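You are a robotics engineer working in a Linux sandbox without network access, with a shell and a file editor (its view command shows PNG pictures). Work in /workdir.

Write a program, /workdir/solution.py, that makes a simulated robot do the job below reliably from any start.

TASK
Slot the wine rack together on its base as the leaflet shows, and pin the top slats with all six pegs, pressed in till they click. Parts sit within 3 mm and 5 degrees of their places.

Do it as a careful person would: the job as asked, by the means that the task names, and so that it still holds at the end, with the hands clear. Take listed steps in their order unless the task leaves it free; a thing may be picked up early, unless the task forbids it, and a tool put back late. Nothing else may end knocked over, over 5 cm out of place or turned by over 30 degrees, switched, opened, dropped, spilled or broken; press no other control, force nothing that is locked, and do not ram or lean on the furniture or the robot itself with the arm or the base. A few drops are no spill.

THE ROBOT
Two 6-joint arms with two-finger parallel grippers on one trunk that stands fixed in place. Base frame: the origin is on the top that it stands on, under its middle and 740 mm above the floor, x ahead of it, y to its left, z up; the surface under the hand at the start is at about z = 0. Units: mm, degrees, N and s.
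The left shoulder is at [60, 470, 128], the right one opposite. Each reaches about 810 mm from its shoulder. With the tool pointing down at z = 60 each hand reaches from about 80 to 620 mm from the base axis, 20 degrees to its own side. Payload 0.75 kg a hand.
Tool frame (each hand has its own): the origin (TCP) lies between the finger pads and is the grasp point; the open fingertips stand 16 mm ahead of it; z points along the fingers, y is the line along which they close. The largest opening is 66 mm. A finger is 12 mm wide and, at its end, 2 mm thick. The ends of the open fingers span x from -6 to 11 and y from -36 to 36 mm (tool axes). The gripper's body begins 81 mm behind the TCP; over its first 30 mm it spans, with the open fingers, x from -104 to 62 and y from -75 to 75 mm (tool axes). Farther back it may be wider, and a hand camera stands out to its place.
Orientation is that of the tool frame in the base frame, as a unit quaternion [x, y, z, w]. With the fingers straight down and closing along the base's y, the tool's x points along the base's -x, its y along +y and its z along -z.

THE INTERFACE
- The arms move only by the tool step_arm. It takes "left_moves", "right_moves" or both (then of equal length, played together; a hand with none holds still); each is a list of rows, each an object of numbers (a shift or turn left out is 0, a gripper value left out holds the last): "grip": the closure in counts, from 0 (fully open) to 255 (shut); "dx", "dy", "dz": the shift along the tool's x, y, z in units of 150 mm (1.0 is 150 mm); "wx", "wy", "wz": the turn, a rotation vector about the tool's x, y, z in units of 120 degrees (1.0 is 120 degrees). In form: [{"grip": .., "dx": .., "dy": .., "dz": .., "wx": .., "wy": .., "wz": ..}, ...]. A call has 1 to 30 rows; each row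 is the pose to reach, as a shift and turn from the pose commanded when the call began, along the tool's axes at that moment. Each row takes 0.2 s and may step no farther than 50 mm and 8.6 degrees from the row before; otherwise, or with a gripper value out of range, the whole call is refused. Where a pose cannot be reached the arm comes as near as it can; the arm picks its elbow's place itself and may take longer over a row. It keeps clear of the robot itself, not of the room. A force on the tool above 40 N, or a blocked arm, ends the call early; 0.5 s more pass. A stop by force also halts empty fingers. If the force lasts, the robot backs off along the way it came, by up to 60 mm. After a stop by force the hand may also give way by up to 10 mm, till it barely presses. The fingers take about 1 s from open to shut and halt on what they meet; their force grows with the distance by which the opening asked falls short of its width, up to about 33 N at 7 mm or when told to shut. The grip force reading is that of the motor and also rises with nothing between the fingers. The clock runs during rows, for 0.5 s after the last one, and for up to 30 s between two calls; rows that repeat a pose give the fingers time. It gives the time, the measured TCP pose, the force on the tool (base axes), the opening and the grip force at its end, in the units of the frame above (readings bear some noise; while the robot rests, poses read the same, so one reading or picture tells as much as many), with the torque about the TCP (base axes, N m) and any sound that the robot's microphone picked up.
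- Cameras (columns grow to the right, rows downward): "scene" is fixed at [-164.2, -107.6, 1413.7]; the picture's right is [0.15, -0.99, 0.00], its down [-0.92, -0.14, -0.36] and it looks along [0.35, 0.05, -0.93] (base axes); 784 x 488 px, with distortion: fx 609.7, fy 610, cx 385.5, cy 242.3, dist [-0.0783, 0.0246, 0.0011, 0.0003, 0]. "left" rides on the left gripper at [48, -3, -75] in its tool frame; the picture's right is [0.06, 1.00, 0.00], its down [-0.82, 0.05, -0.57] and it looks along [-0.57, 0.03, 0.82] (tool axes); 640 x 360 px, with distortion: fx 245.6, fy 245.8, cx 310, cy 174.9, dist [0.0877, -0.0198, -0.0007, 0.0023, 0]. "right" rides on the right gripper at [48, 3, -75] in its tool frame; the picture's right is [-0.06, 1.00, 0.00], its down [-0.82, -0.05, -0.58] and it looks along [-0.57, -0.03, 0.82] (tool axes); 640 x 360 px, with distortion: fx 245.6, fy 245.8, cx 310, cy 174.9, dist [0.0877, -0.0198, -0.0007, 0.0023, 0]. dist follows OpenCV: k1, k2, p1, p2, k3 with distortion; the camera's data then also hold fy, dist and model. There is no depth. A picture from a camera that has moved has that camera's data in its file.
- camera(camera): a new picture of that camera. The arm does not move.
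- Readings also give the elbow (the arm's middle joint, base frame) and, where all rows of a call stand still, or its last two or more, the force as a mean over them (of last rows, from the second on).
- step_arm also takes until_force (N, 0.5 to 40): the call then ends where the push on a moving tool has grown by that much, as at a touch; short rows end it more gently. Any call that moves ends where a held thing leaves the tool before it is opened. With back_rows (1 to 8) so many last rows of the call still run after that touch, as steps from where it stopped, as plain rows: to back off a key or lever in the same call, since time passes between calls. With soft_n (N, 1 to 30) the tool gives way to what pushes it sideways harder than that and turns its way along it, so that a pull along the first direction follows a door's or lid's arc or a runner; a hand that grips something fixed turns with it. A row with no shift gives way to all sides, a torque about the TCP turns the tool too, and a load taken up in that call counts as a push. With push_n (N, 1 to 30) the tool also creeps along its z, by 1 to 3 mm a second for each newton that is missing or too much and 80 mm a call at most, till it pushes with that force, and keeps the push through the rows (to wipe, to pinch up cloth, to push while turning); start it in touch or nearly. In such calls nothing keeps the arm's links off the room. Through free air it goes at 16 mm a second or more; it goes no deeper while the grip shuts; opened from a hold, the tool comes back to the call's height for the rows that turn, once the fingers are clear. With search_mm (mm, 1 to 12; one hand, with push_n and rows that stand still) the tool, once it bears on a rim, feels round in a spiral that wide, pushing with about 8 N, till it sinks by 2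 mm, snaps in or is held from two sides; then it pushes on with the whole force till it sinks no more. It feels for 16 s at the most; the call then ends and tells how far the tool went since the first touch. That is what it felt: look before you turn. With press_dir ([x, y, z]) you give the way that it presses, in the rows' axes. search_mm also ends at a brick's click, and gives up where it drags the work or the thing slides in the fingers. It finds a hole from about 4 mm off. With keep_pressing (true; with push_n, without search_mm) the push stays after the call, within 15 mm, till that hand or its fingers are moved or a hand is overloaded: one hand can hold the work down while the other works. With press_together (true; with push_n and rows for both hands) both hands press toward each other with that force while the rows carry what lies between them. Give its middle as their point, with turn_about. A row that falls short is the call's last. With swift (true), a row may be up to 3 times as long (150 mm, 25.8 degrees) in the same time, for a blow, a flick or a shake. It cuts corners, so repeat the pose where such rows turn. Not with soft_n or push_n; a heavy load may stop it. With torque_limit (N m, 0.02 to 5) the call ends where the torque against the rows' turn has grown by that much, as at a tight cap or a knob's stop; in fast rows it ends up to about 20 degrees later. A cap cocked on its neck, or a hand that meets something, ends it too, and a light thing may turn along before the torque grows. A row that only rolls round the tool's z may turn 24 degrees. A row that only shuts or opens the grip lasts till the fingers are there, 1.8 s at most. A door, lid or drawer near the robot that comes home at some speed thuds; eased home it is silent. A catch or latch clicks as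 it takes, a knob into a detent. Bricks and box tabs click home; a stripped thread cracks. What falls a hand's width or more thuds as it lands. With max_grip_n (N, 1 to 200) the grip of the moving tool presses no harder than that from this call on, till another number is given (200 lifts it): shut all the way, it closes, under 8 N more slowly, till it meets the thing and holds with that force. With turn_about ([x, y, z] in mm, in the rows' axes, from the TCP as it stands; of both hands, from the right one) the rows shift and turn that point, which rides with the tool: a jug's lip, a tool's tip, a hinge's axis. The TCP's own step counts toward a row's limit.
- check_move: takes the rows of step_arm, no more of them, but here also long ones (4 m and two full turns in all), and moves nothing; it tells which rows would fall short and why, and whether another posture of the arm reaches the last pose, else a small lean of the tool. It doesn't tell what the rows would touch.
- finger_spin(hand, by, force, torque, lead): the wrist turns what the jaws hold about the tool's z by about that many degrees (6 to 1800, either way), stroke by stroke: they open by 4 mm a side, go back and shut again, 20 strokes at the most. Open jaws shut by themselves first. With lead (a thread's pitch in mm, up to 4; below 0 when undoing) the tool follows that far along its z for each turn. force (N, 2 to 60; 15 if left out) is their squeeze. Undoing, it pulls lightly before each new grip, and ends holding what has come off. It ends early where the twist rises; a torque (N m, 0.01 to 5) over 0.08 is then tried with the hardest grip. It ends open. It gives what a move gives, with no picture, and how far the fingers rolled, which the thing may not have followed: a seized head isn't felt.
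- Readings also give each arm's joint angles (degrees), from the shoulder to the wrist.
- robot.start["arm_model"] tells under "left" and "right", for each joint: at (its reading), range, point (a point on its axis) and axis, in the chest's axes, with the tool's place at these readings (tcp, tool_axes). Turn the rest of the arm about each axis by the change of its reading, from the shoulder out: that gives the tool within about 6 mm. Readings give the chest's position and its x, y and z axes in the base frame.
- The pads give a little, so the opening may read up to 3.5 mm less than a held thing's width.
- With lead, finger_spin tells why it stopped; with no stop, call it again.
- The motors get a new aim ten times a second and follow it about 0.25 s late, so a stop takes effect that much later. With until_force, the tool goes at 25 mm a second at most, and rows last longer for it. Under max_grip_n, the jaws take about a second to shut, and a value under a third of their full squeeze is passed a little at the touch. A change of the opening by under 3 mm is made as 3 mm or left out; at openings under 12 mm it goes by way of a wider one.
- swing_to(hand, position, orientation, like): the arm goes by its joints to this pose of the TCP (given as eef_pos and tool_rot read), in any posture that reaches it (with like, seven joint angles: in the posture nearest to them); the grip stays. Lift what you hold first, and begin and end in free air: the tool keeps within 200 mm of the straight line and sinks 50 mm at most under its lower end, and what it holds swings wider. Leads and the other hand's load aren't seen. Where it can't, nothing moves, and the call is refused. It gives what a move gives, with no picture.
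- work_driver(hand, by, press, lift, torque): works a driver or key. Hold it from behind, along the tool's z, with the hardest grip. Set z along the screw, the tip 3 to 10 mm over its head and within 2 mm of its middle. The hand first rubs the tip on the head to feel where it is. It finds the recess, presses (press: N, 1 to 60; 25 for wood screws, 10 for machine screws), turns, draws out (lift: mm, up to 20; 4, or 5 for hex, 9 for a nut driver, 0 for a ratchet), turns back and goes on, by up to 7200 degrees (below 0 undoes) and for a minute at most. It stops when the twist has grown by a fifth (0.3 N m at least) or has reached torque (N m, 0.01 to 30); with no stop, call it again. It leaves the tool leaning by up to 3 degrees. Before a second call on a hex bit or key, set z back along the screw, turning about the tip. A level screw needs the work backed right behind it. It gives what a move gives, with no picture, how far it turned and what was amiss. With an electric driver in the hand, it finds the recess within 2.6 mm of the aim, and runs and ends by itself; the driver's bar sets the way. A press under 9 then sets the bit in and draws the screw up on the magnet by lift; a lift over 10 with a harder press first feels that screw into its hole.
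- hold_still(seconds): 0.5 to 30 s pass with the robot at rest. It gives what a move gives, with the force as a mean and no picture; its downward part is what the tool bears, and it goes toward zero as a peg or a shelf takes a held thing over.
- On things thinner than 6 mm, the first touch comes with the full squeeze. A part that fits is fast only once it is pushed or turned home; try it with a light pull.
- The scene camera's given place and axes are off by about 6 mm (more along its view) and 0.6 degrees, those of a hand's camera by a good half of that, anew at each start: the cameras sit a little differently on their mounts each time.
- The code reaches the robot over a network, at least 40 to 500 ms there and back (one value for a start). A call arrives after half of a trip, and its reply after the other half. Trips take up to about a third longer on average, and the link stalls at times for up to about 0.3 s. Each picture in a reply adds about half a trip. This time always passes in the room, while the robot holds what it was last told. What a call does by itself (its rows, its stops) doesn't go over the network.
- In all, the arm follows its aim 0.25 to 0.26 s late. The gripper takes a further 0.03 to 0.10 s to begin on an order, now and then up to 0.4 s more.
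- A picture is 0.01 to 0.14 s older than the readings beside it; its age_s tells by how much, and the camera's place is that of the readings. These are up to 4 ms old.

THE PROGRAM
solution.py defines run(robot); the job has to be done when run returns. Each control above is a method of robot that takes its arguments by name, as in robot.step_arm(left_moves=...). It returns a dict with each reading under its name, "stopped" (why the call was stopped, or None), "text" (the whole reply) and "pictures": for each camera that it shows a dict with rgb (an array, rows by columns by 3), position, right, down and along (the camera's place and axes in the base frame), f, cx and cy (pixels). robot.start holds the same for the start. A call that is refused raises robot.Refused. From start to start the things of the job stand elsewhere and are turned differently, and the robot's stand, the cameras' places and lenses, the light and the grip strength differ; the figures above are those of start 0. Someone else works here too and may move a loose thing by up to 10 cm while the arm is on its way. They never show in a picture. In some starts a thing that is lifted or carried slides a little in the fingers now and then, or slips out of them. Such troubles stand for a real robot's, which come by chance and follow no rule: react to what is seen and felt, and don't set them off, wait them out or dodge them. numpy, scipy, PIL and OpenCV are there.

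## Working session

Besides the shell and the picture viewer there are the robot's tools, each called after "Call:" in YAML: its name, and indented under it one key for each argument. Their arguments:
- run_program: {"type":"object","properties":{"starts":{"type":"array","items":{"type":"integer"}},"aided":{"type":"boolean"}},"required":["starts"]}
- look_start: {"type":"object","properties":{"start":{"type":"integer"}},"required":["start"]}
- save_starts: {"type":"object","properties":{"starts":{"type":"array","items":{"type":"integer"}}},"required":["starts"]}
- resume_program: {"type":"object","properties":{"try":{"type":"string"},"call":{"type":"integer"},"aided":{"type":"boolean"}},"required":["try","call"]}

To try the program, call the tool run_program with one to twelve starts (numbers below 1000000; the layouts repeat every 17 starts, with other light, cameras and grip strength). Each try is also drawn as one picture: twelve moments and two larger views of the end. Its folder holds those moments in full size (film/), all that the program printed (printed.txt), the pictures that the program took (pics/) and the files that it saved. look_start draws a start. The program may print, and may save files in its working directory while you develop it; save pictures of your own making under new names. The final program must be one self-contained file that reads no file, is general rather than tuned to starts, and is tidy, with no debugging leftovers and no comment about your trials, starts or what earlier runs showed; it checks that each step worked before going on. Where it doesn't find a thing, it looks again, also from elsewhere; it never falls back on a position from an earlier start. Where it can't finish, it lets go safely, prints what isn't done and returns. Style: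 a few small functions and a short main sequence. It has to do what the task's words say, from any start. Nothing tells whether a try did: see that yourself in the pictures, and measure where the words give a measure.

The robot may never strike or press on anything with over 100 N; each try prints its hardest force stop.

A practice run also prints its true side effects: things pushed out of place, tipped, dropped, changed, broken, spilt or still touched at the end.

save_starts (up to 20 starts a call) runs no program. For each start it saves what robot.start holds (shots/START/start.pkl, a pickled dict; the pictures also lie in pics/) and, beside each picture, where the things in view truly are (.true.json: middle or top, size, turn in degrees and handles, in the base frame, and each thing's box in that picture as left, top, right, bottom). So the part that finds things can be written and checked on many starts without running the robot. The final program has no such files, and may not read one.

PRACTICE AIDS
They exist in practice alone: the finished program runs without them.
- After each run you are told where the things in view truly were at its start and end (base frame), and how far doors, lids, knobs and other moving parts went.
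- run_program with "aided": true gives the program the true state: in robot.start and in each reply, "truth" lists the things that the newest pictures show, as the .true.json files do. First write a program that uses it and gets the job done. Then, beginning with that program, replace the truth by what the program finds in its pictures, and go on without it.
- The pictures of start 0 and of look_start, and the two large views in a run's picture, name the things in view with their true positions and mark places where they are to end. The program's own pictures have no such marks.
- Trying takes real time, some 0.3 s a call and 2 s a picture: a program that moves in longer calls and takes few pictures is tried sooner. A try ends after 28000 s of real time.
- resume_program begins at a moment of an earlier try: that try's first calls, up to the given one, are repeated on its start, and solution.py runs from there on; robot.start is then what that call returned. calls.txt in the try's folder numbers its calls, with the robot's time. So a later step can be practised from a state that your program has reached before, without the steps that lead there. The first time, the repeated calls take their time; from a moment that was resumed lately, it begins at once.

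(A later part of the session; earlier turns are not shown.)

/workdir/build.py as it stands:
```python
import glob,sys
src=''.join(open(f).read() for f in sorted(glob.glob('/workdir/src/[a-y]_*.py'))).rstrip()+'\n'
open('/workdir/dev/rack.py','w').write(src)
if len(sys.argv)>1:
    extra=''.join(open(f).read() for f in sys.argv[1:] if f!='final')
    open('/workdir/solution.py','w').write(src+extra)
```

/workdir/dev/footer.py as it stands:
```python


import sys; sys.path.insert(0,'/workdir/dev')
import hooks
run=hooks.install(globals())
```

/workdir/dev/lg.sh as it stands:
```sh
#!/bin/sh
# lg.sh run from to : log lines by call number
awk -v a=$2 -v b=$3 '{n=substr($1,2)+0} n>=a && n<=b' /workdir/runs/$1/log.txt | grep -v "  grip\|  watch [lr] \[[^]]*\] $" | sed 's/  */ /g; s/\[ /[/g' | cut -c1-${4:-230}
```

Call:
resume_program:
  try: "028_start66"
  call: 471

```text
start 66: the program ran to its end; ended at 873 s after 45 calls; force stops 0; side effects: none; picture: runs/031_start66/film.png
truly, at the start (base frame, mm): wine rack base middle [436.0, -13.0, 18.0], turned 101.0 degrees; scalloped rail middle [240.0, 201.0, 28.0], turned -87.0 degrees; scalloped rail middle [310.0, 308.0, 28.0], turned 95.0 degrees; notched side board middle [245.0, -255.0, 38.0], turned -89.0 degrees; notched side board middle [304.0, -258.0, 38.0], turned -91.0 degrees; scalloped rail middle [147.0, 207.0, 28.0], turned 73.0 degrees; scalloped rail middle [378.0, 290.0, 28.0], turned -90.0 degrees; drilled side board middle [339.0, -249.0, 38.0], turned -89.0 degrees; drilled side board middle [388.0, -250.0, 38.0], turned -87.0 degrees; top slat middle [78.0, -176.0, 6.0], turned 99.0 degrees; top slat middle [478.0, 301.0, 6.0], turned 85.0 degrees; top slat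 middle [244.0, -501.0, 6.0], turned 72.0 degrees; oak peg middle [594.0, -97.0, 6.0], turned 5.0 degrees; oak peg middle [259.0, -44.0, 6.0], turned -16.0 degrees; oak peg middle [385.0, -418.0, 6.0], turned -21.0 degrees; oak peg middle [568.0, -385.0, 6.0], turned -124.0 degrees
truly, at the end (base frame, mm): wine rack base middle [436.0, -13.0, 18.0], turned 101.0 degrees; scalloped rail middle [379.0, -25.0, 148.0], turned -79.0 degrees; notched side board middle [455.0, -117.0, 98.0], turned -169.0 degrees; notched side board middle [417.0, 89.0, 98.0], turned 11.0 degrees; scalloped rail middle [493.0, -4.0, 148.0], turned 100.0 degrees; scalloped rail middle [379.0, -24.0, 48.0], turned -79.0 degrees; drilled side board middle [455.0, -118.0, 198.0], turned -169.0 degrees; drilled side board middle [416.0, 89.0, 198.0], turned -169.0 degrees; top slat middle [490.0, -3.0, 239.0], turned 100.0 degrees; top slat middle [380.0, -25.0, 239.0], turned 101.0 degrees; top slat middle [435.0, -16.0, 239.0], turned 101.0 degrees; oak peg middle [400.0, -129.0, 238.0], turned -81.0 degrees; oak peg middle [259.0, -44.0, 6.0], turned -16.0 degrees; oak peg middle [385.0, -418.0, 6.0], turned -21.0 degrees; oak peg middle [454.0, -118.0, 238.0], turned -112.0 degrees; peg holder middle [485.0, -250.0, 11.0], turned -90.0 degrees
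[494] Trying again, as the peg has not clicked
calls 516 clock 872.3 cpu 3
home d2 n3 d4 n5 r6 r7 r8 r9 s10 s11 s12 p14 p16
```

```bash
cd /workdir; dev/lg.sh 031_start66 480 520 200 | head -50
```

```text
[480 815s] straight r d [0.2 -0.4 -21.8] err [1.4 0.4 0.3] [-0.1 -0.2 -0.1] F [6.7 4.9 3.7] 
[481 816s] straight r d [-1.4 -0.4 -0.3] err [0.4 0.5 0.2] [-0.1 0.1 0. ] F [4.3 4.9 1.8] 
[482 818s] bear r 12 err [-2.7 -2. 2.4] F [3.7 3.8 13.6] lean 30
[483 820s] bear r 12 err [-2.5 -5.4 2.5] F [-2.3 -2. 5.1] lean 30
[484 821s] bear r 12 err [-4.2 0. 2.2] F [3.2 3.2 12.9] lean 30
[485 823s] bear r 12 err [-3.9 -6.8 2.8] F [-3.4 -2.9 2.2] lean 30
[486 824s] bear r 12 err [-5.5 0.4 2.1] F [3.5 3.7 12.3] lean 30
[487 826s] bear r 12 err [-5.3 -6.2 2.3] F [-4.5 -2.7 2.7] lean 30
[488 828s] bear r 12 err [-6.7 1.4 2. ] F [2. 4.6 12.6] lean 30
[489 829s] bear r 22 err [-6.6 -7.9 3. ] F [-2.2 -3.4 13.9] lean 30
[490 831s] bear r 25 err [-6.4 -7.6 2.6] F [-6.1 -5.7 14.7] lean 30
[491 833s] bear r 28 err [-6.4 -7. 2.8] F [-1.2 -0.8 18.8] lean 30
[492 834s] bear r 31 err [-5.9 -6.3 2.3] F [-2.8 -1.6 21.4] lean 30
[493 836s] straight r d [5.9 6.3 31.3] err [-0.1 -1.3 0.6] [0. 0.1 0.1] F [-4.6 -4.6 -4.5] 
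[494 836s] look l:0.90 | p16 [-0.5 -0.5 3. ] 0.89/32
[494 836s] PRINT Trying again, as the peg has not clicked
[494 836s] RECOVER
[496 841s] travel l [271.7 440.2 311.7] err [1.8 -1.6 0.6]
[499 848s] travel r [273.7 -443.7 308. ] err [1.4 -0.2 -0.8]
[502 848s] look s:0.79 l:0.82 r:0.81 | 
[502 848s] PRESS p16
[505 855s] travel r [452.8 -125.3 313.4] err [-2. -0.2 1.5]
[507 859s] look l:0.91 | 
[508 861s] straight r d [1.6 -0.5 -25.5] err [0.9 -0.7 1.5] [0.1 -0. 0.1] F [6.4 5.7 3.3] 
[509 862s] straight r d [-0.9 0.7 -1.5] err [-0.3 0. -0.4] [-0.1 -0.1 -0.1] F [6.3 5.2 4.1] 
[510 864s] bear r 12 err [-2.9 -1.2 -0.5] F [5.6 4.9 10.4] lean 30
[511 865s] bear r 22 err [-3.9 -1.8 2.3] F [4.5 5.1 16.8] lean 30
[512 867s] bear r 25 err [-4.3 -2.3 -1.6] F [4.5 4.8 18.1] lean 30
[513 869s] TEXT ['heard: snap']
[513 869s] bear r 28 err [-4.6 -1.1 -1.3] F [3.6 5.4 22.7] lean 30
[514 870s] bear r 22 err [-4.7 -1.1 -1.2] F [3.9 5. 19.4] lean 30
[515 872s] straight r d [4.7 1.1 41.2] err [0.1 -0.4 -0.2] [-0.1 -0.2 0.1] F [-6. -4.8 -3.9] 
[516 872s] look l:0.87 | 
[516 872s] pressed True
[516 872s] CARRY right p15 [581.8 -282.3 6.5] -> [511.3 -107.2 251.6] slot cost 2.9 lean 15/65 at [-10.5 0. 33.9] cpu 3
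```

```bash
cd /workdir; echo '{"overlays":false,"misses":4}' > dev/cfg.json; python3 build.py dev/footer.py; cp -r src bak/src_032
```

```text
(no output)
```

Call:
run_program:
  starts: [78,79,80,81,82,83,84,85,86,87,88,89]

```text
start 78: the program ran to its end; ended at 1425 s after 806 calls; force stops 0; side effects: none; picture: runs/032_start78/film.png
truly, at the start (base frame, mm): wine rack base middle [360.0, -10.0, 18.0], turned -90.0 degrees; scalloped rail middle [134.0, 267.0, 28.0], turned 72.0 degrees; scalloped rail middle [276.0, 273.0, 28.0], turned -85.0 degrees; notched side board middle [229.0, -290.0, 38.0], turned -73.0 degrees; notched side board middle [291.0, -290.0, 38.0], turned -95.0 degrees; scalloped rail middle [344.0, 264.0, 28.0], turned -87.0 degrees; scalloped rail middle [402.0, 298.0, 28.0], turned -85.0 degrees; drilled side board middle [338.0, -249.0, 38.0], turned -91.0 degrees; drilled side board middle [383.0, -230.0, 38.0], turned -84.0 degrees; top slat middle [192.0, -57.0, 6.0], turned -93.0 degrees; top slat middle [458.0, 304.0, 6.0], turned -90.0 degrees; top slat middle [471.0, -502.0, 6.0], turned 118.0 degrees; oak peg middle [516.0, -132.0, 6.0], turned -77.0 degrees; oak peg middle [527.0, 89.0, 6.0], turned -40.0 degrees; oak peg middle [519.0, 18.0, 6.0], turned -119.0 degrees; oak peg middle [457.0, 137.0, 6.0], turned 7.0 degrees
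truly, at the end (base frame, mm): wine rack base middle [360.0, -9.0, 18.0], turned -90.0 degrees; scalloped rail middle [416.0, -10.0, 148.0], turned -90.0 degrees; scalloped rail middle [300.0, -9.0, 148.0], turned 90.0 degrees; notched side board middle [359.0, -114.0, 98.0], turned 180.0 degrees; notched side board middle [359.0, 96.0, 98.0], turned -180.0 degrees; scalloped rail middle [417.0, -9.0, 48.0], turned 90.0 degrees; scalloped rail middle [301.0, -10.0, 48.0], turned -90.0 degrees; drilled side board middle [358.0, -115.0, 198.0], turned 180.0 degrees; drilled side board middle [358.0, 96.0, 198.0], turned 0.0 degrees; top slat middle [302.0, -9.0, 239.0], turned -90.0 degrees; top slat middle [414.0, -10.0, 239.0], turned -90.0 degrees; top slat middle [358.0, -10.0, 239.0], turned -90.0 degrees; oak peg middle [302.0, -114.0, 238.0], turned -59.0 degrees; oak peg middle [414.0, 96.0, 239.0], turned 90.0 degrees; oak peg middle [358.0, 96.0, 238.0], turned 103.0 degrees; oak peg middle [302.0, 96.0, 238.0], turned 60.0 degrees
[352] Trying again, as the arm was stopped: stopped in row 8 (right hand): the held thing left the tool; the commanded pose is now th
[806] The rack is built and pinned.
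calls 806 clock 1424.3 cpu 90
home d2 n3 d4 n5 r6 r7 r8 r9 s10 s11 s12 p14 p15 p16 p17 p18 p19

start 79: the program ran to its end; ended at 1706 s after 812 calls; force stops 0; side effects: none; picture: runs/032_start79/film.png
truly, at the start (base frame, mm): wine rack base middle [320.0, 66.0, 18.0], turned -100.0 degrees; scalloped rail middle [245.0, 341.0, 28.0], turned -97.0 degrees; scalloped rail middle [332.0, 375.0, 28.0], turned -89.0 degrees; notched side board middle [258.0, -170.0, 38.0], turned -90.0 degrees; notched side board middle [298.0, -162.0, 38.0], turned -91.0 degrees; scalloped rail middle [189.0, 248.0, 28.0], turned 89.0 degrees; scalloped rail middle [397.0, 409.0, 28.0], turned -87.0 degrees; drilled side board middle [348.0, -170.0, 38.0], turned -95.0 degrees; drilled side board middle [412.0, -184.0, 38.0], turned -82.0 degrees; top slat middle [114.0, 155.0, 6.0], turned -91.0 degrees; top slat middle [486.0, 484.0, 6.0], turned 102.0 degrees; top slat middle [405.0, -373.0, 6.0], turned -4.0 degrees; oak peg middle [552.0, -21.0, 6.0], turned -36.0 degrees; oak peg middle [607.0, -165.0, 6.0], turned -17.0 degrees; oak peg middle [142.0, -197.0, 6.0], turned -57.0 degrees; oak peg middle [140.0, -125.0, 6.0], turned 163.0 degrees
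truly, at the end (base frame, mm): wine rack base middle [316.0, 73.0, 18.0], turned -105.0 degrees; scalloped rail middle [259.0, 87.0, 148.0], turned -105.0 degrees; scalloped rail middle [372.0, 58.0, 48.0], turned -105.0 degrees; notched side board middle [342.0, 174.0, 98.0], turned -15.0 degrees; notched side board middle [289.0, -29.0, 98.0], turned 165.0 degrees; scalloped rail middle [371.0, 58.0, 148.0], turned -105.0 degrees; scalloped rail middle [260.0, 88.0, 48.0], turned -105.0 degrees; drilled side board middle [341.0, 170.0, 199.0], turned 165.0 degrees; drilled side board middle [138.0, 114.0, 13.0], turned 149.0 degrees; top slat middle [315.0, 75.0, 197.0], turned 75.0 degrees; top slat middle [-28.0, 150.0, 21.0], turned -25.0 degrees; top slat middle [377.0, 48.0, 213.0], turned -99.0 degrees; oak peg middle [291.0, -16.0, 149.0], turned -135.0 degrees; oak peg middle [142.0, -197.0, 6.0], turned -57.0 degrees; oak peg middle [140.0, -125.0, 6.0], turned 163.0 degrees; oak peg middle [393.0, 148.0, 239.0], turned 64.0 degrees
[333] Trying again, as something has been moved
[562] Trying again, as the peg has not clicked
[674] Trying again, as the base cannot be made out
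[684] Trying again, as the slat cannot be made out
[693] Trying again, as the slat cannot be made out
[701] Trying again, as the slat cannot be made out
[709] Trying again, as the slat cannot be made out
[718] Trying again, as the slat cannot be made out
[727] Trying again, as the slat cannot be made out
[736] Trying again, as the slat cannot be made out
[799] Trying again, as the slat has not stayed in its place
[812] Not in place: drilled board, slat, slat, slat, peg, peg, peg
calls 812 clock 1704.2 cpu 116
home n2 n4 d5 r6 r7 r8 r9 p16 p17 p19

start 80: the program ran to its end; ended at 1410 s after 750 calls; force stops 0; side effects: none; picture: runs/032_start80/film.png
truly, at the start (base frame, mm): wine rack base middle [358.0, 103.0, 18.0], turned -95.0 degrees; scalloped rail middle [237.0, 358.0, 28.0], turned -122.0 degrees; scalloped rail middle [122.0, 51.0, 28.0], turned -105.0 degrees; notched side board middle [241.0, -194.0, 38.0], turned -102.0 degrees; notched side board middle [303.0, -147.0, 38.0], turned -95.0 degrees; scalloped rail middle [335.0, 386.0, 28.0], turned -91.0 degrees; scalloped rail middle [388.0, 400.0, 28.0], turned -87.0 degrees; drilled side board middle [353.0, -157.0, 38.0], turned -96.0 degrees; drilled side board middle [400.0, -160.0, 38.0], turned -90.0 degrees; top slat middle [204.0, 66.0, 6.0], turned -93.0 degrees; top slat middle [459.0, 408.0, 6.0], turned -97.0 degrees; top slat middle [423.0, -317.0, 6.0], turned 11.0 degrees; oak peg middle [532.0, 77.0, 6.0], turned -58.0 degrees; oak peg middle [501.0, -43.0, 6.0], turned 17.0 degrees; oak peg middle [457.0, -49.0, 6.0], turned 39.0 degrees; oak peg middle [594.0, 135.0, 6.0], turned 98.0 degrees
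truly, at the end (base frame, mm): wine rack base middle [359.0, 104.0, 18.0], turned -95.0 degrees; scalloped rail middle [416.0, 99.0, 148.0], turned -95.0 degrees; scalloped rail middle [301.0, 109.0, 148.0], turned -95.0 degrees; notched side board middle [349.0, 0.0, 98.0], turned -5.0 degrees; notched side board middle [368.0, 209.0, 98.0], turned -5.0 degrees; scalloped rail middle [417.0, 99.0, 48.0], turned -95.0 degrees; scalloped rail middle [301.0, 110.0, 48.0], turned -95.0 degrees; drilled side board middle [368.0, 208.0, 198.0], turned 175.0 degrees; drilled side board middle [349.0, -1.0, 198.0], turned 174.0 degrees; top slat middle [414.0, 98.0, 239.0], turned -95.0 degrees; top slat middle [303.0, 109.0, 239.0], turned -95.0 degrees; top slat middle [358.0, 104.0, 239.0], turned 85.0 degrees; oak peg middle [368.0, 209.0, 238.0], turned 114.0 degrees; oak peg middle [349.0, -1.0, 238.0], turned -96.0 degrees; oak peg middle [293.0, 5.0, 238.0], turned -98.0 degrees; oak peg middle [312.0, 214.0, 238.0], turned 107.0 degrees
[750] The rack is built and pinned.
calls 750 clock 1409.0 cpu 81
home n2 d3 n4 d5 r6 r7 r8 r9 s10 s11 s12 p14 p15 p16 p17 p18 p19

start 81: the program ran to its end; ended at 66 s after 45 calls; force stops 0; side effects: none; picture: runs/032_start81/film.png
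truly, at the start (base frame, mm): wine rack base middle [362.0, 63.0, 18.0], turned -93.0 degrees; scalloped rail middle [264.0, 401.0, 28.0], turned -86.0 degrees; scalloped rail middle [145.0, 283.0, 28.0], turned -107.0 degrees; notched side board middle [246.0, -162.0, 38.0], turned -94.0 degrees; notched side board middle [171.0, -93.0, 38.0], turned -89.0 degrees; scalloped rail middle [330.0, 325.0, 28.0], turned -100.0 degrees; scalloped rail middle [400.0, 480.0, 28.0], turned 89.0 degrees; drilled side board middle [351.0, -155.0, 38.0], turned -84.0 degrees; drilled side board middle [400.0, -160.0, 38.0], turned -90.0 degrees; top slat middle [226.0, 81.0, 6.0], turned -92.0 degrees; top slat middle [486.0, 328.0, 6.0], turned 106.0 degrees; top slat middle [424.0, -360.0, 6.0], turned -11.0 degrees; oak peg middle [523.0, 155.0, 6.0], turned -55.0 degrees; oak peg middle [621.0, -95.0, 6.0], turned -99.0 degrees; oak peg middle [533.0, 65.0, 6.0], turned 155.0 degrees; oak peg middle [564.0, -176.0, 6.0], turned -29.0 degrees
truly, at the end (base frame, mm): wine rack base middle [362.0, 63.0, 18.0], turned -93.0 degrees; scalloped rail middle [264.0, 401.0, 28.0], turned -86.0 degrees; scalloped rail middle [145.0, 283.0, 28.0], turned -107.0 degrees; notched side board middle [246.0, -162.0, 38.0], turned -94.0 degrees; notched side board middle [171.0, -93.0, 38.0], turned -89.0 degrees; scalloped rail middle [330.0, 325.0, 28.0], turned -100.0 degrees; scalloped rail middle [400.0, 480.0, 28.0], turned 89.0 degrees; drilled side board middle [351.0, -155.0, 38.0], turned -84.0 degrees; drilled side board middle [400.0, -160.0, 38.0], turned -90.0 degrees; top slat middle [226.0, 81.0, 6.0], turned -92.0 degrees; top slat middle [486.0, 328.0, 6.0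], turned 106.0 degrees; top slat middle [424.0, -360.0, 6.0], turned -11.0 degrees; oak peg middle [523.0, 155.0, 6.0], turned -55.0 degrees; oak peg middle [621.0, -95.0, 6.0], turned -99.0 degrees; oak peg middle [533.0, 65.0, 6.0], turned 155.0 degrees; oak peg middle [564.0, -176.0, 6.0], turned -29.0 degrees
[40] Giving up, as the base was not found
ution.py", line 819, in slide
    self.belief.loosen(parts, doubt * np.array([1, 1, 0.01, 0.005, 0.005, heading]), shift(*parts[0].middle()))
                                                                                            ~~~~~~~~~~~~~~~^^
  File "solution.py", line 444, in middle
    return apply(self.T, self.kind.middle)
  File "solution.py", line 51, in apply
    return points @ T[:3, :3].T + T[:3, 3]
                    ~^^^^^^^^
TypeError: 'NoneType' object is not subscriptable

calls 45 clock 65.6 cpu 12
home

start 82: the program ran to its end; ended at 1387 s after 779 calls; force stops 0; side effects: none; picture: runs/032_start82/film.png
truly, at the start (base frame, mm): wine rack base middle [365.0, 150.0, 18.0], turned -86.0 degrees; scalloped rail middle [181.0, 482.0, 28.0], turned -92.0 degrees; scalloped rail middle [262.0, 429.0, 28.0], turned -103.0 degrees; notched side board middle [120.0, -23.0, 38.0], turned -100.0 degrees; notched side board middle [279.0, -81.0, 38.0], turned -98.0 degrees; scalloped rail middle [330.0, 438.0, 28.0], turned -92.0 degrees; scalloped rail middle [376.0, 454.0, 28.0], turned -88.0 degrees; drilled side board middle [325.0, -130.0, 38.0], turned -91.0 degrees; drilled side board middle [422.0, -129.0, 38.0], turned -89.0 degrees; top slat middle [125.0, 208.0, 6.0], turned 106.0 degrees; top slat middle [433.0, 527.0, 6.0], turned -92.0 degrees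; top slat middle [471.0, -382.0, 6.0], turned -31.0 degrees; oak peg middle [134.0, -212.0, 6.0], turned -126.0 degrees; oak peg middle [534.0, 61.0, 6.0], turned -60.0 degrees; oak peg middle [619.0, 194.0, 6.0], turned 31.0 degrees; oak peg middle [411.0, -9.0, 6.0], turned 15.0 degrees
truly, at the end (base frame, mm): wine rack base middle [367.0, 147.0, 18.0], turned -86.0 degrees; scalloped rail middle [424.0, 152.0, 148.0], turned -86.0 degrees; scalloped rail middle [309.0, 144.0, 48.0], turned 94.0 degrees; notched side board middle [374.0, 43.0, 98.0], turned 4.0 degrees; notched side board middle [360.0, 253.0, 98.0], turned 4.0 degrees; scalloped rail middle [308.0, 144.0, 148.0], turned -86.0 degrees; scalloped rail middle [425.0, 151.0, 48.0], turned 94.0 degrees; drilled side board middle [359.0, 253.0, 198.0], turned 4.0 degrees; drilled side board middle [373.0, 44.0, 198.0], turned -176.0 degrees; top slat middle [421.0, 152.0, 239.0], turned -86.0 degrees; top slat middle [310.0, 145.0, 239.0], turned 94.0 degrees; top slat middle [366.0, 149.0, 239.0], turned 94.0 degrees; oak peg middle [429.0, 47.0, 239.0], turned -102.0 degrees; oak peg middle [303.0, 250.0, 238.0], turned 113.0 degrees; oak peg middle [373.0, 43.0, 238.0], turned -85.0 degrees; oak peg middle [317.0, 40.0, 238.0], turned 63.0 degrees
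[779] The rack is built and pinned.
calls 779 clock 1386.0 cpu 83
home d2 n3 d4 n5 r6 r7 r8 r9 s10 s11 s12 p14 p15 p16 p17 p18 p19

start 83: the program ran to its end; ended at 1346 s after 760 calls; force stops 0; side effects: none; picture: runs/032_start83/film.png
truly, at the start (base frame, mm): wine rack base middle [436.0, -13.0, 18.0], turned 101.0 degrees; scalloped rail middle [240.0, 201.0, 28.0], turned -87.0 degrees; scalloped rail middle [310.0, 308.0, 28.0], turned 95.0 degrees; notched side board middle [245.0, -255.0, 38.0], turned -89.0 degrees; notched side board middle [304.0, -258.0, 38.0], turned -91.0 degrees; scalloped rail middle [147.0, 207.0, 28.0], turned 73.0 degrees; scalloped rail middle [378.0, 290.0, 28.0], turned -90.0 degrees; drilled side board middle [339.0, -249.0, 38.0], turned -89.0 degrees; drilled side board middle [388.0, -250.0, 38.0], turned -87.0 degrees; top slat middle [78.0, -176.0, 6.0], turned 99.0 degrees; top slat middle [478.0, 301.0, 6.0], turned 85.0 degrees; top slat middle [244.0, -501.0, 6.0], turned 72.0 degrees; oak peg middle [594.0, -97.0, 6.0], turned 5.0 degrees; oak peg middle [259.0, -44.0, 6.0], turned -16.0 degrees; oak peg middle [385.0, -418.0, 6.0], turned -21.0 degrees; oak peg middle [568.0, -385.0, 6.0], turned -124.0 degrees
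truly, at the end (base frame, mm): wine rack base middle [436.0, -13.0, 18.0], turned 101.0 degrees; scalloped rail middle [492.0, -2.0, 48.0], turned 101.0 degrees; scalloped rail middle [378.0, -23.0, 148.0], turned -79.0 degrees; notched side board middle [455.0, -116.0, 98.0], turned -169.0 degrees; notched side board middle [415.0, 91.0, 98.0], turned 11.0 degrees; scalloped rail middle [492.0, -1.0, 148.0], turned 101.0 degrees; scalloped rail middle [378.0, -24.0, 48.0], turned -79.0 degrees; drilled side board middle [454.0, -115.0, 198.0], turned -169.0 degrees; drilled side board middle [414.0, 91.0, 198.0], turned -169.0 degrees; top slat middle [489.0, -1.0, 239.0], turned 101.0 degrees; top slat middle [379.0, -22.0, 239.0], turned 101.0 degrees; top slat middle [434.0, -11.0, 239.0], turned -79.0 degrees; oak peg middle [399.0, -126.0, 238.0], turned -80.0 degrees; oak peg middle [359.0, 81.0, 238.0], turned -165.0 degrees; oak peg middle [414.0, 92.0, 239.0], turned -157.0 degrees; oak peg middle [454.0, -115.0, 239.0], turned -126.0 degrees
[576] Trying again, as the peg has not clicked
[760] The rack is built and pinned.
calls 760 clock 1344.7 cpu 64
home d2 n3 d4 n5 r6 r7 r8 r9 s10 s11 s12 p14 p15 p16 p17 p18 p19

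start 84: the program ran to its end; ended at 1485 s after 749 calls; force stops 0; side effects: none; picture: runs/032_start84/film.png
truly, at the start (base frame, mm): wine rack base middle [339.0, -3.0, 18.0], turned -90.0 degrees; scalloped rail middle [205.0, 282.0, 28.0], turned -88.0 degrees; scalloped rail middle [264.0, 261.0, 28.0], turned -89.0 degrees; notched side board middle [244.0, -229.0, 38.0], turned -100.0 degrees; notched side board middle [307.0, -302.0, 38.0], turned -91.0 degrees; scalloped rail middle [113.0, 153.0, 28.0], turned 81.0 degrees; scalloped rail middle [306.0, 264.0, 28.0], turned 89.0 degrees; drilled side board middle [346.0, -270.0, 38.0], turned -89.0 degrees; drilled side board middle [405.0, -298.0, 38.0], turned -76.0 degrees; top slat middle [155.0, -117.0, 6.0], turned 76.0 degrees; top slat middle [412.0, 348.0, 6.0], turned -121.0 degrees; top slat middle [362.0, -466.0, 6.0], turned 2.0 degrees; oak peg middle [574.0, 53.0, 6.0], turned -47.0 degrees; oak peg middle [563.0, -314.0, 6.0], turned 91.0 degrees; oak peg middle [466.0, 22.0, 6.0], turned 51.0 degrees; oak peg middle [554.0, -81.0, 6.0], turned 50.0 degrees
truly, at the end (base frame, mm): wine rack base middle [339.0, -3.0, 18.0], turned -90.0 degrees; scalloped rail middle [397.0, -3.0, 48.0], turned 90.0 degrees; scalloped rail middle [280.0, -2.0, 148.0], turned 90.0 degrees; notched side board middle [339.0, -108.0, 98.0], turned -180.0 degrees; notched side board middle [338.0, 102.0, 98.0], turned -180.0 degrees; scalloped rail middle [281.0, -3.0, 48.0], turned 90.0 degrees; scalloped rail middle [396.0, -2.0, 148.0], turned 90.0 degrees; drilled side board middle [337.0, 103.0, 198.0], turned 0.0 degrees; drilled side board middle [338.0, -107.0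, 198.0], turned -180.0 degrees; top slat middle [338.0, -2.0, 239.0], turned 90.0 degrees; top slat middle [282.0, -2.0, 239.0], turned 90.0 degrees; top slat middle [394.0, -2.0, 239.0], turned -90.0 degrees; oak peg middle [337.0, 103.0, 238.0], turned 74.0 degrees; oak peg middle [281.0, 103.0, 238.0], turned -149.0 degrees; oak peg middle [338.0, -108.0, 239.0], turned -104.0 degrees; oak peg middle [393.0, 103.0, 238.0], turned 75.0 degrees
[749] The rack is built and pinned.
calls 749 clock 1483.4 cpu 80
home d2 n3 d4 n5 r6 r7 r8 r9 s10 s11 s12 p14 p15 p16 p17 p18 p19

start 85: the program ran to its end; ended at 1426 s after 828 calls; force stops 0; side effects: none; picture: runs/032_start85/film.png
truly, at the start (base frame, mm): wine rack base middle [357.0, 8.0, 18.0], turned -86.0 degrees; scalloped rail middle [87.0, 217.0, 28.0], turned -75.0 degrees; scalloped rail middle [368.0, 327.0, 28.0], turned -91.0 degrees; notched side board middle [322.0, -264.0, 38.0], turned -90.0 degrees; notched side board middle [276.0, -294.0, 38.0], turned -86.0 degrees; scalloped rail middle [280.0, 294.0, 28.0], turned -76.0 degrees; scalloped rail middle [513.0, 163.0, 28.0], turned -98.0 degrees; drilled side board middle [363.0, -217.0, 38.0], turned -95.0 degrees; drilled side board middle [405.0, -255.0, 38.0], turned -90.0 degrees; top slat middle [191.0, 18.0, 6.0], turned -90.0 degrees; top slat middle [441.0, 270.0, 6.0], turned -94.0 degrees; top slat middle [94.0, -207.0, 6.0], turned 88.0 degrees; oak peg middle [512.0, -119.0, 6.0], turned -18.0 degrees; oak peg middle [580.0, -183.0, 6.0], turned -70.0 degrees; oak peg middle [612.0, -237.0, 6.0], turned 11.0 degrees; oak peg middle [605.0, -115.0, 6.0], turned -37.0 degrees
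truly, at the end (base frame, mm): wine rack base middle [357.0, 8.0, 18.0], turned -86.0 degrees; scalloped rail middle [413.0, 12.0, 148.0], turned 94.0 degrees; scalloped rail middle [298.0, 4.0, 48.0], turned -86.0 degrees; notched side board middle [349.0, 113.0, 98.0], turned 4.0 degrees; notched side board middle [363.0, -97.0, 98.0], turned -176.0 degrees; scalloped rail middle [298.0, 5.0, 148.0], turned -86.0 degrees; scalloped rail middle [414.0, 12.0, 48.0], turned -86.0 degrees; drilled side board middle [348.0, 114.0, 198.0], turned -176.0 degrees; drilled side board middle [362.0, -96.0, 198.0], turned -176.0 degrees; top slat middle [355.0, 9.0, 239.0], turned -86.0 degrees; top slat middle [300.0, 5.0, 239.0], turned -86.0 degrees; top slat middle [411.0, 13.0, 239.0], turned 94.0 degrees; oak peg middle [404.0, 117.0, 238.0], turned 91.0 degrees; oak peg middle [348.0, 114.0, 238.0], turned 94.0 degrees; oak peg middle [418.0, -93.0, 239.0], turned -87.0 degrees; oak peg middle [292.0, 110.0, 238.0], turned -72.0 degrees
[49] Trying again, as the arm was stopped: stopped in row 7 (right hand): the held thing left the tool; the commanded pose is now th
[828] The rack is built and pinned.
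calls 828 clock 1425.3 cpu 83
home n2 n3 d4 d5 r6 r7 r8 r9 s10 s11 s12 p14 p15 p16 p17 p18 p19

start 86: the program ran to its end; ended at 1992 s after 898 calls; force stops 1, the hardest at 40 N; side effects: none; picture: runs/032_start86/film.png
truly, at the start (base frame, mm): wine rack base middle [370.0, 142.0, 18.0], turned -88.0 degrees; scalloped rail middle [236.0, 435.0, 28.0], turned -90.0 degrees; scalloped rail middle [275.0, 420.0, 28.0], turned -90.0 degrees; notched side board middle [149.0, -32.0, 38.0], turned -84.0 degrees; notched side board middle [237.0, -75.0, 38.0], turned -79.0 degrees; scalloped rail middle [432.0, 405.0, 28.0], turned 101.0 degrees; scalloped rail middle [346.0, 416.0, 28.0], turned -76.0 degrees; drilled side board middle [331.0, -76.0, 38.0], turned -98.0 degrees; drilled side board middle [398.0, -96.0, 38.0], turned -104.0 degrees; top slat middle [177.0, 273.0, 6.0], turned -84.0 degrees; top slat middle [512.0, 491.0, 6.0], turned 87.0 degrees; top slat middle [336.0, -287.0, 6.0], turned 167.0 degrees; oak peg middle [245.0, 222.0, 6.0], turned -153.0 degrees; oak peg middle [628.0, 50.0, 6.0], turned -124.0 degrees; oak peg middle [507.0, 27.0, 6.0], turned 80.0 degrees; oak peg middle [610.0, 6.0, 6.0], turned -56.0 degrees
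truly, at the end (base frame, mm): wine rack base middle [399.0, 151.0, 18.0], turned -86.0 degrees; scalloped rail middle [236.0, 435.0, 28.0], turned -90.0 degrees; scalloped rail middle [457.0, 154.0, 48.0], turned 94.0 degrees; notched side board middle [393.0, 255.0, 98.0], turned 4.0 degrees; notched side board middle [300.0, -39.0, 18.0], turned -75.0 degrees; scalloped rail middle [139.0, -61.0, 28.0], turned 108.0 degrees; scalloped rail middle [341.0, 147.0, 48.0], turned -86.0 degrees; drilled side board middle [358.0, -82.0, 8.0], turned -103.0 degrees; drilled side board middle [447.0, -109.0, 24.0], turned -103.0 degrees; top slat middle [177.0, 273.0, 6.0], turned -84.0 degrees; top slat middle [512.0, 491.0, 6.0], turned 87.0 degrees; top slat middle [336.0, -287.0, 6.0], turned 167.0 degrees; oak peg middle [420.0, 347.0, 7.0], turned 145.0 degrees; oak peg middle [115.0, 105.0, 6.0], turned -171.0 degrees; oak peg middle [118.0, 175.0, 6.0], turned 147.0 degrees; oak peg middle [256.0, 110.0, 6.0], turned 74.0 degrees
[93] Trying again, as something has been moved
[144] Trying again, as the arm was stopped: stopped in row 9 (left hand): the held thing left the tool; the commanded pose is now the
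[325] Trying again, as the rail does not go in
[483] Trying again, as the arm was stopped: stopped in row 14 (left hand): the force on the tool passed its limit at 40 N (the readin
[672] Trying again, as the arm was stopped: stopped in row 7 (left hand): the held thing left the tool; the commanded pose is now the
[689] Trying again, as something has been moved
[717] Trying again, as the notched board cannot be pushed free
[752] Trying again, as the notched board cannot be pushed free
[776] Trying again, as the notched board cannot be pushed free
[805] Trying again, as the notched board cannot be pushed free
[832] Trying again, as the notched board cannot be pushed free
[859] Trying again, as the notched board cannot be pushed free
[885] Trying again, as the notched board cannot be pushed free
[898] Not in place: drilled board, notched board, drilled board, rail, rail, slat, slat, slat, peg, peg, peg, peg, p
calls 898 clock 1991.5 cpu 463
home n4 r6 r7

start 87: the program ran to its end; ended at 1208 s after 670 calls; force stops 0; side effects: none; picture: runs/032_start87/film.png
truly, at the start (base frame, mm): wine rack base middle [360.0, 68.0, 18.0], turned -98.0 degrees; scalloped rail middle [104.0, 320.0, 28.0], turned -168.0 degrees; scalloped rail middle [270.0, 395.0, 28.0], turned -94.0 degrees; notched side board middle [193.0, -167.0, 38.0], turned -99.0 degrees; notched side board middle [281.0, -167.0, 38.0], turned -95.0 degrees; scalloped rail middle [337.0, 386.0, 28.0], turned -94.0 degrees; scalloped rail middle [418.0, 417.0, 28.0], turned 104.0 degrees; drilled side board middle [347.0, -156.0, 38.0], turned -97.0 degrees; drilled side board middle [400.0, -160.0, 38.0], turned -90.0 degrees; top slat middle [121.0, 142.0, 6.0], turned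 -111.0 degrees; top slat middle [502.0, 390.0, 6.0], turned -93.0 degrees; top slat middle [337.0, -394.0, 6.0], turned 133.0 degrees; oak peg middle [480.0, -307.0, 6.0], turned 78.0 degrees; oak peg middle [557.0, -211.0, 6.0], turned 95.0 degrees; oak peg middle [491.0, -32.0, 6.0], turned 160.0 degrees; oak peg middle [513.0, 122.0, 6.0], turned 25.0 degrees
truly, at the end (base frame, mm): wine rack base middle [360.0, 68.0, 18.0], turned -98.0 degrees; scalloped rail middle [417.0, 60.0, 148.0], turned -98.0 degrees; scalloped rail middle [302.0, 76.0, 148.0], turned 82.0 degrees; notched side board middle [374.0, 172.0, 98.0], turned -8.0 degrees; notched side board middle [346.0, -36.0, 98.0], turned -8.0 degrees; scalloped rail middle [417.0, 60.0, 48.0], turned 82.0 degrees; scalloped rail middle [302.0, 76.0, 48.0], turned 82.0 degrees; drilled side board middle [373.0, 172.0, 198.0], turned -8.0 degrees; drilled side board middle [345.0, -36.0, 198.0], turned 172.0 degrees; top slat middle [359.0, 68.0, 239.0], turned -98.0 degrees; top slat middle [304.0, 75.0, 239.0], turned -98.0 degrees; top slat middle [415.0, 60.0, 239.0], turned 82.0 degrees; oak peg middle [290.0, -28.0, 238.0], turned -96.0 degrees; oak peg middle [318.0, 180.0, 238.0], turned -144.0 degrees; oak peg middle [401.0, -44.0, 239.0], turned -84.0 degrees; oak peg middle [373.0, 172.0, 239.0], turned 111.0 degrees
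[670] The rack is built and pinned.
calls 670 clock 1206.8 cpu 77
home n2 n3 d4 d5 r6 r7 r8 r9 s10 s11 s12 p14 p15 p16 p17 p18 p19

start 88: the program ran to its end; ended at 1201 s after 710 calls; force stops 0; side effects: none; picture: runs/032_start88/film.png
truly, at the start (base frame, mm): wine rack base middle [382.0, -26.0, 18.0], turned 103.0 degrees; scalloped rail middle [237.0, 272.0, 28.0], turned -90.0 degrees; scalloped rail middle [304.0, 253.0, 28.0], turned 106.0 degrees; notched side board middle [132.0, -228.0, 38.0], turned -69.0 degrees; notched side board middle [244.0, -227.0, 38.0], turned -93.0 degrees; scalloped rail middle [142.0, 269.0, 28.0], turned -102.0 degrees; scalloped rail middle [398.0, 361.0, 28.0], turned -96.0 degrees; drilled side board middle [345.0, -260.0, 38.0], turned -90.0 degrees; drilled side board middle [400.0, -260.0, 38.0], turned -90.0 degrees; top slat middle [158.0, 4.0, 6.0], turned 129.0 degrees; top slat middle [479.0, 309.0, 6.0], turned -81.0 degrees; top slat middle [287.0, -491.0, 6.0], turned -144.0 degrees; oak peg middle [554.0, -390.0, 6.0], turned -27.0 degrees; oak peg middle [601.0, -392.0, 6.0], turned -2.0 degrees; oak peg middle [581.0, 4.0, 6.0], turned 50.0 degrees; oak peg middle [525.0, -84.0, 6.0], turned -90.0 degrees
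truly, at the end (base frame, mm): wine rack base middle [382.0, -27.0, 18.0], turned 103.0 degrees; scalloped rail middle [324.0, -40.0, 148.0], turned -77.0 degrees; scalloped rail middle [438.0, -13.0, 48.0], turned -77.0 degrees; notched side board middle [357.0, 76.0, 98.0], turned 14.0 degrees; notched side board middle [405.0, -129.0, 98.0], turned -166.0 degrees; scalloped rail middle [437.0, -12.0, 148.0], turned 104.0 degrees; scalloped rail middle [325.0, -40.0, 48.0], turned -77.0 degrees; drilled side board middle [356.0, 76.0, 198.0], turned -166.0 degrees; drilled side board middle [405.0, -128.0, 198.0], turned -166.0 degrees; top slat middle [326.0, -39.0, 239.0], turned 104.0 degrees; top slat middle [434.0, -12.0, 239.0], turned -77.0 degrees; top slat middle [380.0, -26.0, 239.0], turned 104.0 degrees; oak peg middle [356.0, 76.0, 238.0], turned -166.0 degrees; oak peg middle [459.0, -115.0, 239.0], turned -134.0 degrees; oak peg middle [301.0, 63.0, 239.0], turned 75.0 degrees; oak peg middle [350.0, -141.0, 238.0], turned -76.0 degrees
[710] The rack is built and pinned.
calls 710 clock 1200.3 cpu 67
home n2 d3 d4 n5 r6 r7 r8 r9 s10 s11 s12 p14 p15 p16 p17 p18 p19

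start 89: the program ran to its end; ended at 1423 s after 806 calls; force stops 0; side effects: none; picture: runs/032_start89/film.png
truly, at the start (base frame, mm): wine rack base middle [357.0, 5.0, 18.0], turned -94.0 degrees; scalloped rail middle [188.0, 327.0, 28.0], turned -92.0 degrees; scalloped rail middle [514.0, 320.0, 28.0], turned 92.0 degrees; notched side board middle [107.0, -198.0, 38.0], turned -75.0 degrees; notched side board middle [237.0, -240.0, 38.0], turned -117.0 degrees; scalloped rail middle [283.0, 277.0, 28.0], turned -76.0 degrees; scalloped rail middle [380.0, 274.0, 28.0], turned -93.0 degrees; drilled side board middle [357.0, -229.0, 38.0], turned -83.0 degrees; drilled side board middle [403.0, -244.0, 38.0], turned -88.0 degrees; top slat middle [207.0, 44.0, 6.0], turned -89.0 degrees; top slat middle [432.0, 281.0, 6.0], turned -91.0 degrees; top slat middle [293.0, -410.0, 6.0], turned -164.0 degrees; oak peg middle [554.0, -274.0, 6.0], turned 83.0 degrees; oak peg middle [617.0, -398.0, 6.0], turned -47.0 degrees; oak peg middle [578.0, -126.0, 6.0], turned -121.0 degrees; oak peg middle [578.0, -16.0, 6.0], turned -19.0 degrees
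truly, at the end (base frame, mm): wine rack base middle [357.0, 5.0, 18.0], turned -94.0 degrees; scalloped rail middle [414.0, 3.0, 148.0], turned 86.0 degrees; scalloped rail middle [298.0, 9.0, 48.0], turned 86.0 degrees; notched side board middle [363.0, 111.0, 98.0], turned -4.0 degrees; notched side board middle [349.0, -99.0, 98.0], turned 176.0 degrees; scalloped rail middle [298.0, 10.0, 148.0], turned -94.0 degrees; scalloped rail middle [414.0, 2.0, 48.0], turned -94.0 degrees; drilled side board middle [349.0, -98.0, 198.0], turned 176.0 degrees; drilled side board middle [362.0, 111.0, 198.0], turned -4.0 degrees; top slat middle [355.0, 7.0, 239.0], turned -94.0 degrees; top slat middle [300.0, 10.0, 239.0], turned -94.0 degrees; top slat middle [411.0, 4.0, 239.0], turned 87.0 degrees; oak peg middle [306.0, 115.0, 238.0], turned -154.0 degrees; oak peg middle [362.0, 112.0, 239.0], turned -138.0 degrees; oak peg middle [418.0, 108.0, 239.0], turned 102.0 degrees; oak peg middle [349.0, -98.0, 239.0], turned -105.0 degrees
[669] Trying again, as out of reach of the right arm
[806] The rack is built and pinned.
calls 806 clock 1422.0 cpu 79
home n2 d3 d4 n5 r6 r7 r8 r9 s10 s11 s12 p14 p15 p16 p17 p18 p19
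```

```bash
cd /workdir; dev/lg.sh 032_start79 528 685 210
```

```text
[531 1095s] chase l13
[531 1095s] look r:0.62 l:0.78 | s11 [0.6 1.2 0. ] 0.82/141 ; s12 [0.3 1. -0.1] 0.76/127 ; l13 [-0.4 13.3 0.2] 0.41/63 ; p16 [-0.8 0.8 -0.2] 0.66/93 ; inhand [1.2 0.4 0.3 2.5 -1. 1.2] ; feet [-0.5 2.8 42.3]
[532 1098s] straight r d [2.1 -0.6 -8.6] err [0.1 0.4 0.1] [0.2 0.2 0.2] F [4.7 4. 2.3] 
[534 1098s] look r:0.67 l:0.82 | p16 [0.2 -0.3 0.1] 0.69/90 ; p17 [-0.2 -0. 0. ] 0.47/93 ; inhand [1.3 0.4 0. 2.4 -1.5 1. ] ; feet [0.1 -0.2 34.2]
[535 1101s] straight r d [-0.3 -0.1 -4.3] err [-0.3 0.3 1.1] [-0. 0. -0.1] F [3.4 2.8 1.5] 
[536 1103s] straight r d [0.3 -0.3 -18.6] err [0.4 0.6 1.8] [-0. 0.6 0.2] F [1.9 -0.4 6.2] CONTACT
[538 1103s] look r:0.74 l:0.79 | p16 [-0.1 -0.3 0. ] 0.59/71 ; inhand [1.8 -0.5 0. -1.6 -3.2 4.5] ; feet [0.2 -0.1 14.5]
[539 1106s] straight r d [0. 0. 0.] err [-0.1 0.1 -0. ] [-0.2 0.1 0.2] F [1.1 0.4 0.9] CONTACT
[541 1110s] straight r d [8.9 -30.7 32.6] err [-0.3 0.7 -1.2] [-0. -0.1 -0.2] F [-0.3 0.1 -2.1] 
[543 1110s] look r:0.78 l:0.76 | p16 [-0.3 -2.2 -1.1] 0.49/105 ; feet [-2.2 -0.1 13.4]
[543 1110s] PRESS p16
[544 1115s] travel l [275.3 444.1 312.1] err [1.6 -0.9 0.7]
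[546 1121s] travel r [303.8 -41.7 314.1] err [-0.4 -0.5 0.9]
[548 1125s] look l:0.74 | d3 [-0. -0.1 -0. ] 0.40/31
[549 1127s] straight r d [0.6 0.7 -19.2] err [-0.6 0. -0.7] [0.1 -0.1 0.1] F [3.5 7.2 3.8] 
[550 1129s] bear r 12 err [-1.8 -1.6 3.3] F [3.3 6. 14. ] lean 20
[551 1131s] bear r 12 err [-2.5 -5.3 3.4] F [-3. -4.4 1.8] lean 20
[552 1133s] bear r 12 err [-2.7 0.2 2.9] F [2.7 7.9 14.8] lean 20
[553 1135s] bear r 12 err [-2.5 -5.7 3.1] F [-1.4 -5.9 1.5] lean 20
[554 1137s] bear r 12 err [-3.5 -0.1 2.1] F [1.7 6.7 13.4] lean 20
[555 1139s] bear r 12 err [-1.1 -5.9 3.2] F [-1.8 -5.9 1.8] lean 20
[556 1141s] bear r 12 err [-3.8 0.6 2. ] F [3.1 7.8 13.9] lean 20
[557 1143s] bear r 22 err [-4.7 -6.8 3.2] F [-1.9 -4.6 12.8] lean 20
[558 1145s] bear r 25 err [-4.5 -6.4 3.4] F [-1.1 -2.6 17.5] lean 20
[559 1147s] bear r 28 err [-4.4 -6.4 3.3] F [-2.4 -2.7 20.9] lean 20
[560 1149s] bear r 31 err [-4. -5.9 3.4] F [0.8 0.6 31.2] lean 20
[561 1151s] straight r d [4. 5.9 28.6] err [-0.5 0. -1. ] [0.1 -0. 0.2] F [-4.1 -6.2 -4.7] 
[562 1151s] look l:0.65 | s12 [0.1 -0.4 0. ] 0.36/59 ; p16 [-1.7 -5.6 0.1] 0.79/31
[562 1151s] PRINT Trying again, as the peg has not clicked
[562 1151s] RECOVER
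[564 1157s] travel l [273.9 444.9 311.6] err [0.2 -0.1 0.1]
[566 1162s] travel r [270.4 -436.6 312.3] err [1.2 -0.4 1.7]
[569 1162s] look s:0.73 l:0.67 r:0.75 | r6 [-0.1 0.2 0. ] 0.45/29 ; s12 [-0.2 0. -0. ] 0.35/104
[569 1162s] PRESS p16
[571 1170s] travel r [303.8 -42.6 314.1] err [-0.6 -1.1 1. ]
[573 1174s] chase s12
[573 1174s] look l:0.64 | s12 [-3.5 -2.7 1.5] 0.32/60
[574 1177s] straight r d [0.1 -1.7 -24.8] err [-0.2 0.2 1.4] [-0.1 -0.1 -0. ] F [4.1 6.8 3.7] 
[575 1178s] bear r 12 err [-0.3 -1.8 0. ] F [0.9 2.8 8.8] lean 20
[576 1180s] bear r 22 err [-1. -3.5 2.8] F [3.9 6.7 21. ] lean 20
[577 1182s] bear r 25 err [-1.2 -3.5 2.7] F [2.8 4.8 21.7] lean 20
[578 1184s] TEXT ['heard: snap']
[578 1184s] bear r 28 err [-0.9 -4.3 -4.4] F [3.2 2.9 19.2] lean 20
[579 1186s] bear r 22 err [-0.5 -3.3 0. ] F [4.1 6.4 19.9] lean 20
[580 1189s] straight r d [0.5 3.3 40. ] err [0.7 0.7 -0.8] [0.1 -0. 0.3] F [-2.3 -6.5 -5.1] 
[581 1189s] look l:0.72 | 
[581 1189s] pressed True
[586 1198s] look l:0.80 r:0.76 | 
[586 1198s] INSPECT n2[0.6 0.7 0.3] d3[0.2 0.3 0.3] n4[0.2 0.7 0.3] d5[0.4 0.5 0.7] r6[0.2 0.6 0.3] r7[0.1 0.3 0.7] r8[0.1 0.8 0.4] r9[0.7 0.4 0.1] s10[1.2 0.2 0.3] s11[0.1 0.2 0.2] p16[1.2 0.1 0.7] p17[0. 0.1 
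[586 1198s] CARRY right s12 [317.6 64.9 241.2] -> [116.5 197.8 6. ] relay cost 10.4 lean 31/30 at [35.2 -0. 20.6] cpu 76
[587 1204s] travel l [273.4 445.7 313.3] err [-0.2 0.7 1.7]
[590 1214s] travel r [309.9 11.5 300.3] err [0.2 0.9 0.3]
[592 1214s] look r:0.78 s:0.74 | 
[593 1217s] straight r d [3.2 18.4 -44.7] err [-0.7 0.6 1.7] [0.2 -0.1 0.1] F [0.9 1. 2.7] CONTACT
[594 1219s] straight r d [0.7 -0.6 -2.2] err [-0.5 0.5 0.8] [0.1 -0.2 0. ] F [1.4 5.1 3.7] CONTACT
[596 1223s] straight r d [0. 0. 55.] err [-0.3 0.1 -4.9] [-0.3 0.6 0.1] F [-4.1 -8.3 -8.8] 
[597 1228s] travel r [128.3 165.8 78.6] err [0.5 1. 2.3]
[601 1234s] chase s12
[601 1234s] look r:0.11 l:0.34 | s12 [-0.2 -0.5 -8.2] 0.11/233 ; inhand [-2.6 0.4 2.8 -0.2 13.8 0.6]
[602 1239s] straight r d [1.6 -5.1 -51.2] err [-2.2 12.3 46.3] [1.2 -4.4 0.2] F [-1.6 -1.5 25.1] 
[603 1241s] straight r d [2.2 -12.3 -46.3] err [-1.6 12.2 45.8] [1.6 -4.7 0.4] F [-1.7 4.9 28.3] 
[604 1244s] straight r d [1.6 -12.2 -45.8] err [-1.2 11.7 45.6] [1.6 -4.7 0.5] F [-3. 0.9 27.4] 
[605 1246s] straight r d [1.2 -11.7 -45.6] err [-1.1 11.3 45.5] [1.5 -4.5 0.7] F [-1.2 6.2 28.2] 
[606 1248s] straight r d [1.1 -11.3 -45.5] err [-0.8 10.8 45.5] [1.3 -4.6 0.7] F [-2.2 4. 27.2] 
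[608 1254s] straight r d [0.8 -10.8 -52.5] err [0.4 10.8 52.3] [1.6 -5. 1. ] F [-3.5 -0.2 28.6] CONTACT
[609 1256s] straight r d [0. 0. 0.] err [0.2 -0.4 -0.2] [-0. 0.2 0.3] F [-0.7 2.9 2.2] CONTACT
[611 1260s] straight r d [8. -27.4 37.1] err [3. -3.3 -5.5] [-0. 0.7 0. ] F [1. 5.5 -2.2] 
[612 1260s] chase s12
[612 1260s] look r:0.24 | s12 LOST(0.06/82)
[614 1267s] travel l [273.3 445.4 310.8] err [-0.3 0.4 -0.8]
[616 1277s] travel r [268.5 -437.7 309.6] err [-0.8 -1.6 -1. ]
[619 1277s] find s12?
[625 1292s] find s12?
[626 1301s] travel l [273.6 445. 310.8] err [-0.1 0. -0.8]
[627 1304s] travel r [269.7 -435.5 309.5] err [0.5 0.6 -0.9]
[632 1314s] find s12?
[633 1324s] travel l [272.7 445.1 311.9] err [-1. 0.1 0.3]
[634 1328s] travel r [268.1 -436.4 309.5] err [-1.1 -0.3 -0.9]
[636 1331s] watch r [268.1 -437. 310.3] NONE
[638 1331s] find s12?
[639 1339s] travel l [274.2 445. 309.3] err [0.5 0. -2.3]
[645 1350s] find s12?
[647 1364s] travel l [274.7 444.9 313. ] err [0.9 -0.1 1.5]
[648 1366s] travel r [270.2 -434.3 309.8] err [1. 1.8 -0.7]
[653 1375s] find s12?
[654 1385s] travel l [275.9 445.1 313.2] err [2. 0.1 1.7]
[655 1389s] travel r [270.4 -435.4 311.2] err [1.1 0.9 0.6]
[660 1398s] find s12[123 198]
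[660 1398s] CARRY left s12 [122.8 198.4 51.2] -> [322. 65.8 239. ] slot cost 3.4 lean 7/20 at [8.5 0. 18.1] cpu 107
[661 1408s] travel r [270.3 -435.2 310.7] err [0.9 1.1 0.1]
[663 1412s] travel l [129.8 192.2 114.3] err [-0.2 -0. -0.4]
[665 1412s] look l:0.81 s:0.46 | d3 [0.2 -0.1 -0. ] 0.03/33 ; d5 [0. -0. -0.] 0.45/31 ; s10 [0.1 -0.1 -0. ] 0.03/55 ; s11 [0.1 -0. -0. ] 0.20/63
[666 1416s] straight l d [-4.4 1.4 -48.7] err [-0.4 -0.6 0.3] [0. 0.3 0.1] F [1.1 -0.9 2.9] CONTACT
[668 1420s] straight l d [0. 0. 55.] err [0. 1.2 -3.2] [-0. 0.7 -0.1] F [-0.5 -0.6 -5.9] 
[670 1428s] travel l [313.8 74.8 330.6] err [-10.5 0.8 23.2]
[674 1436s] chase b0
[674 1436s] PRINT Trying again, as the base cannot be made out
[674 1436s] RECOVER
[677 1447s] travel r [268.7 -436.3 310.4] err [-0.7 0. -0.1]
[680 1458s] travel l [168. 148.4 86.1] err [-0.4 -0.3 13.2]
[684 1466s] chase b0
[684 1466s] chase s12
[684 1466s] PRINT Trying again, as the slat cannot be made out
[684 1466s] RECOVER
```

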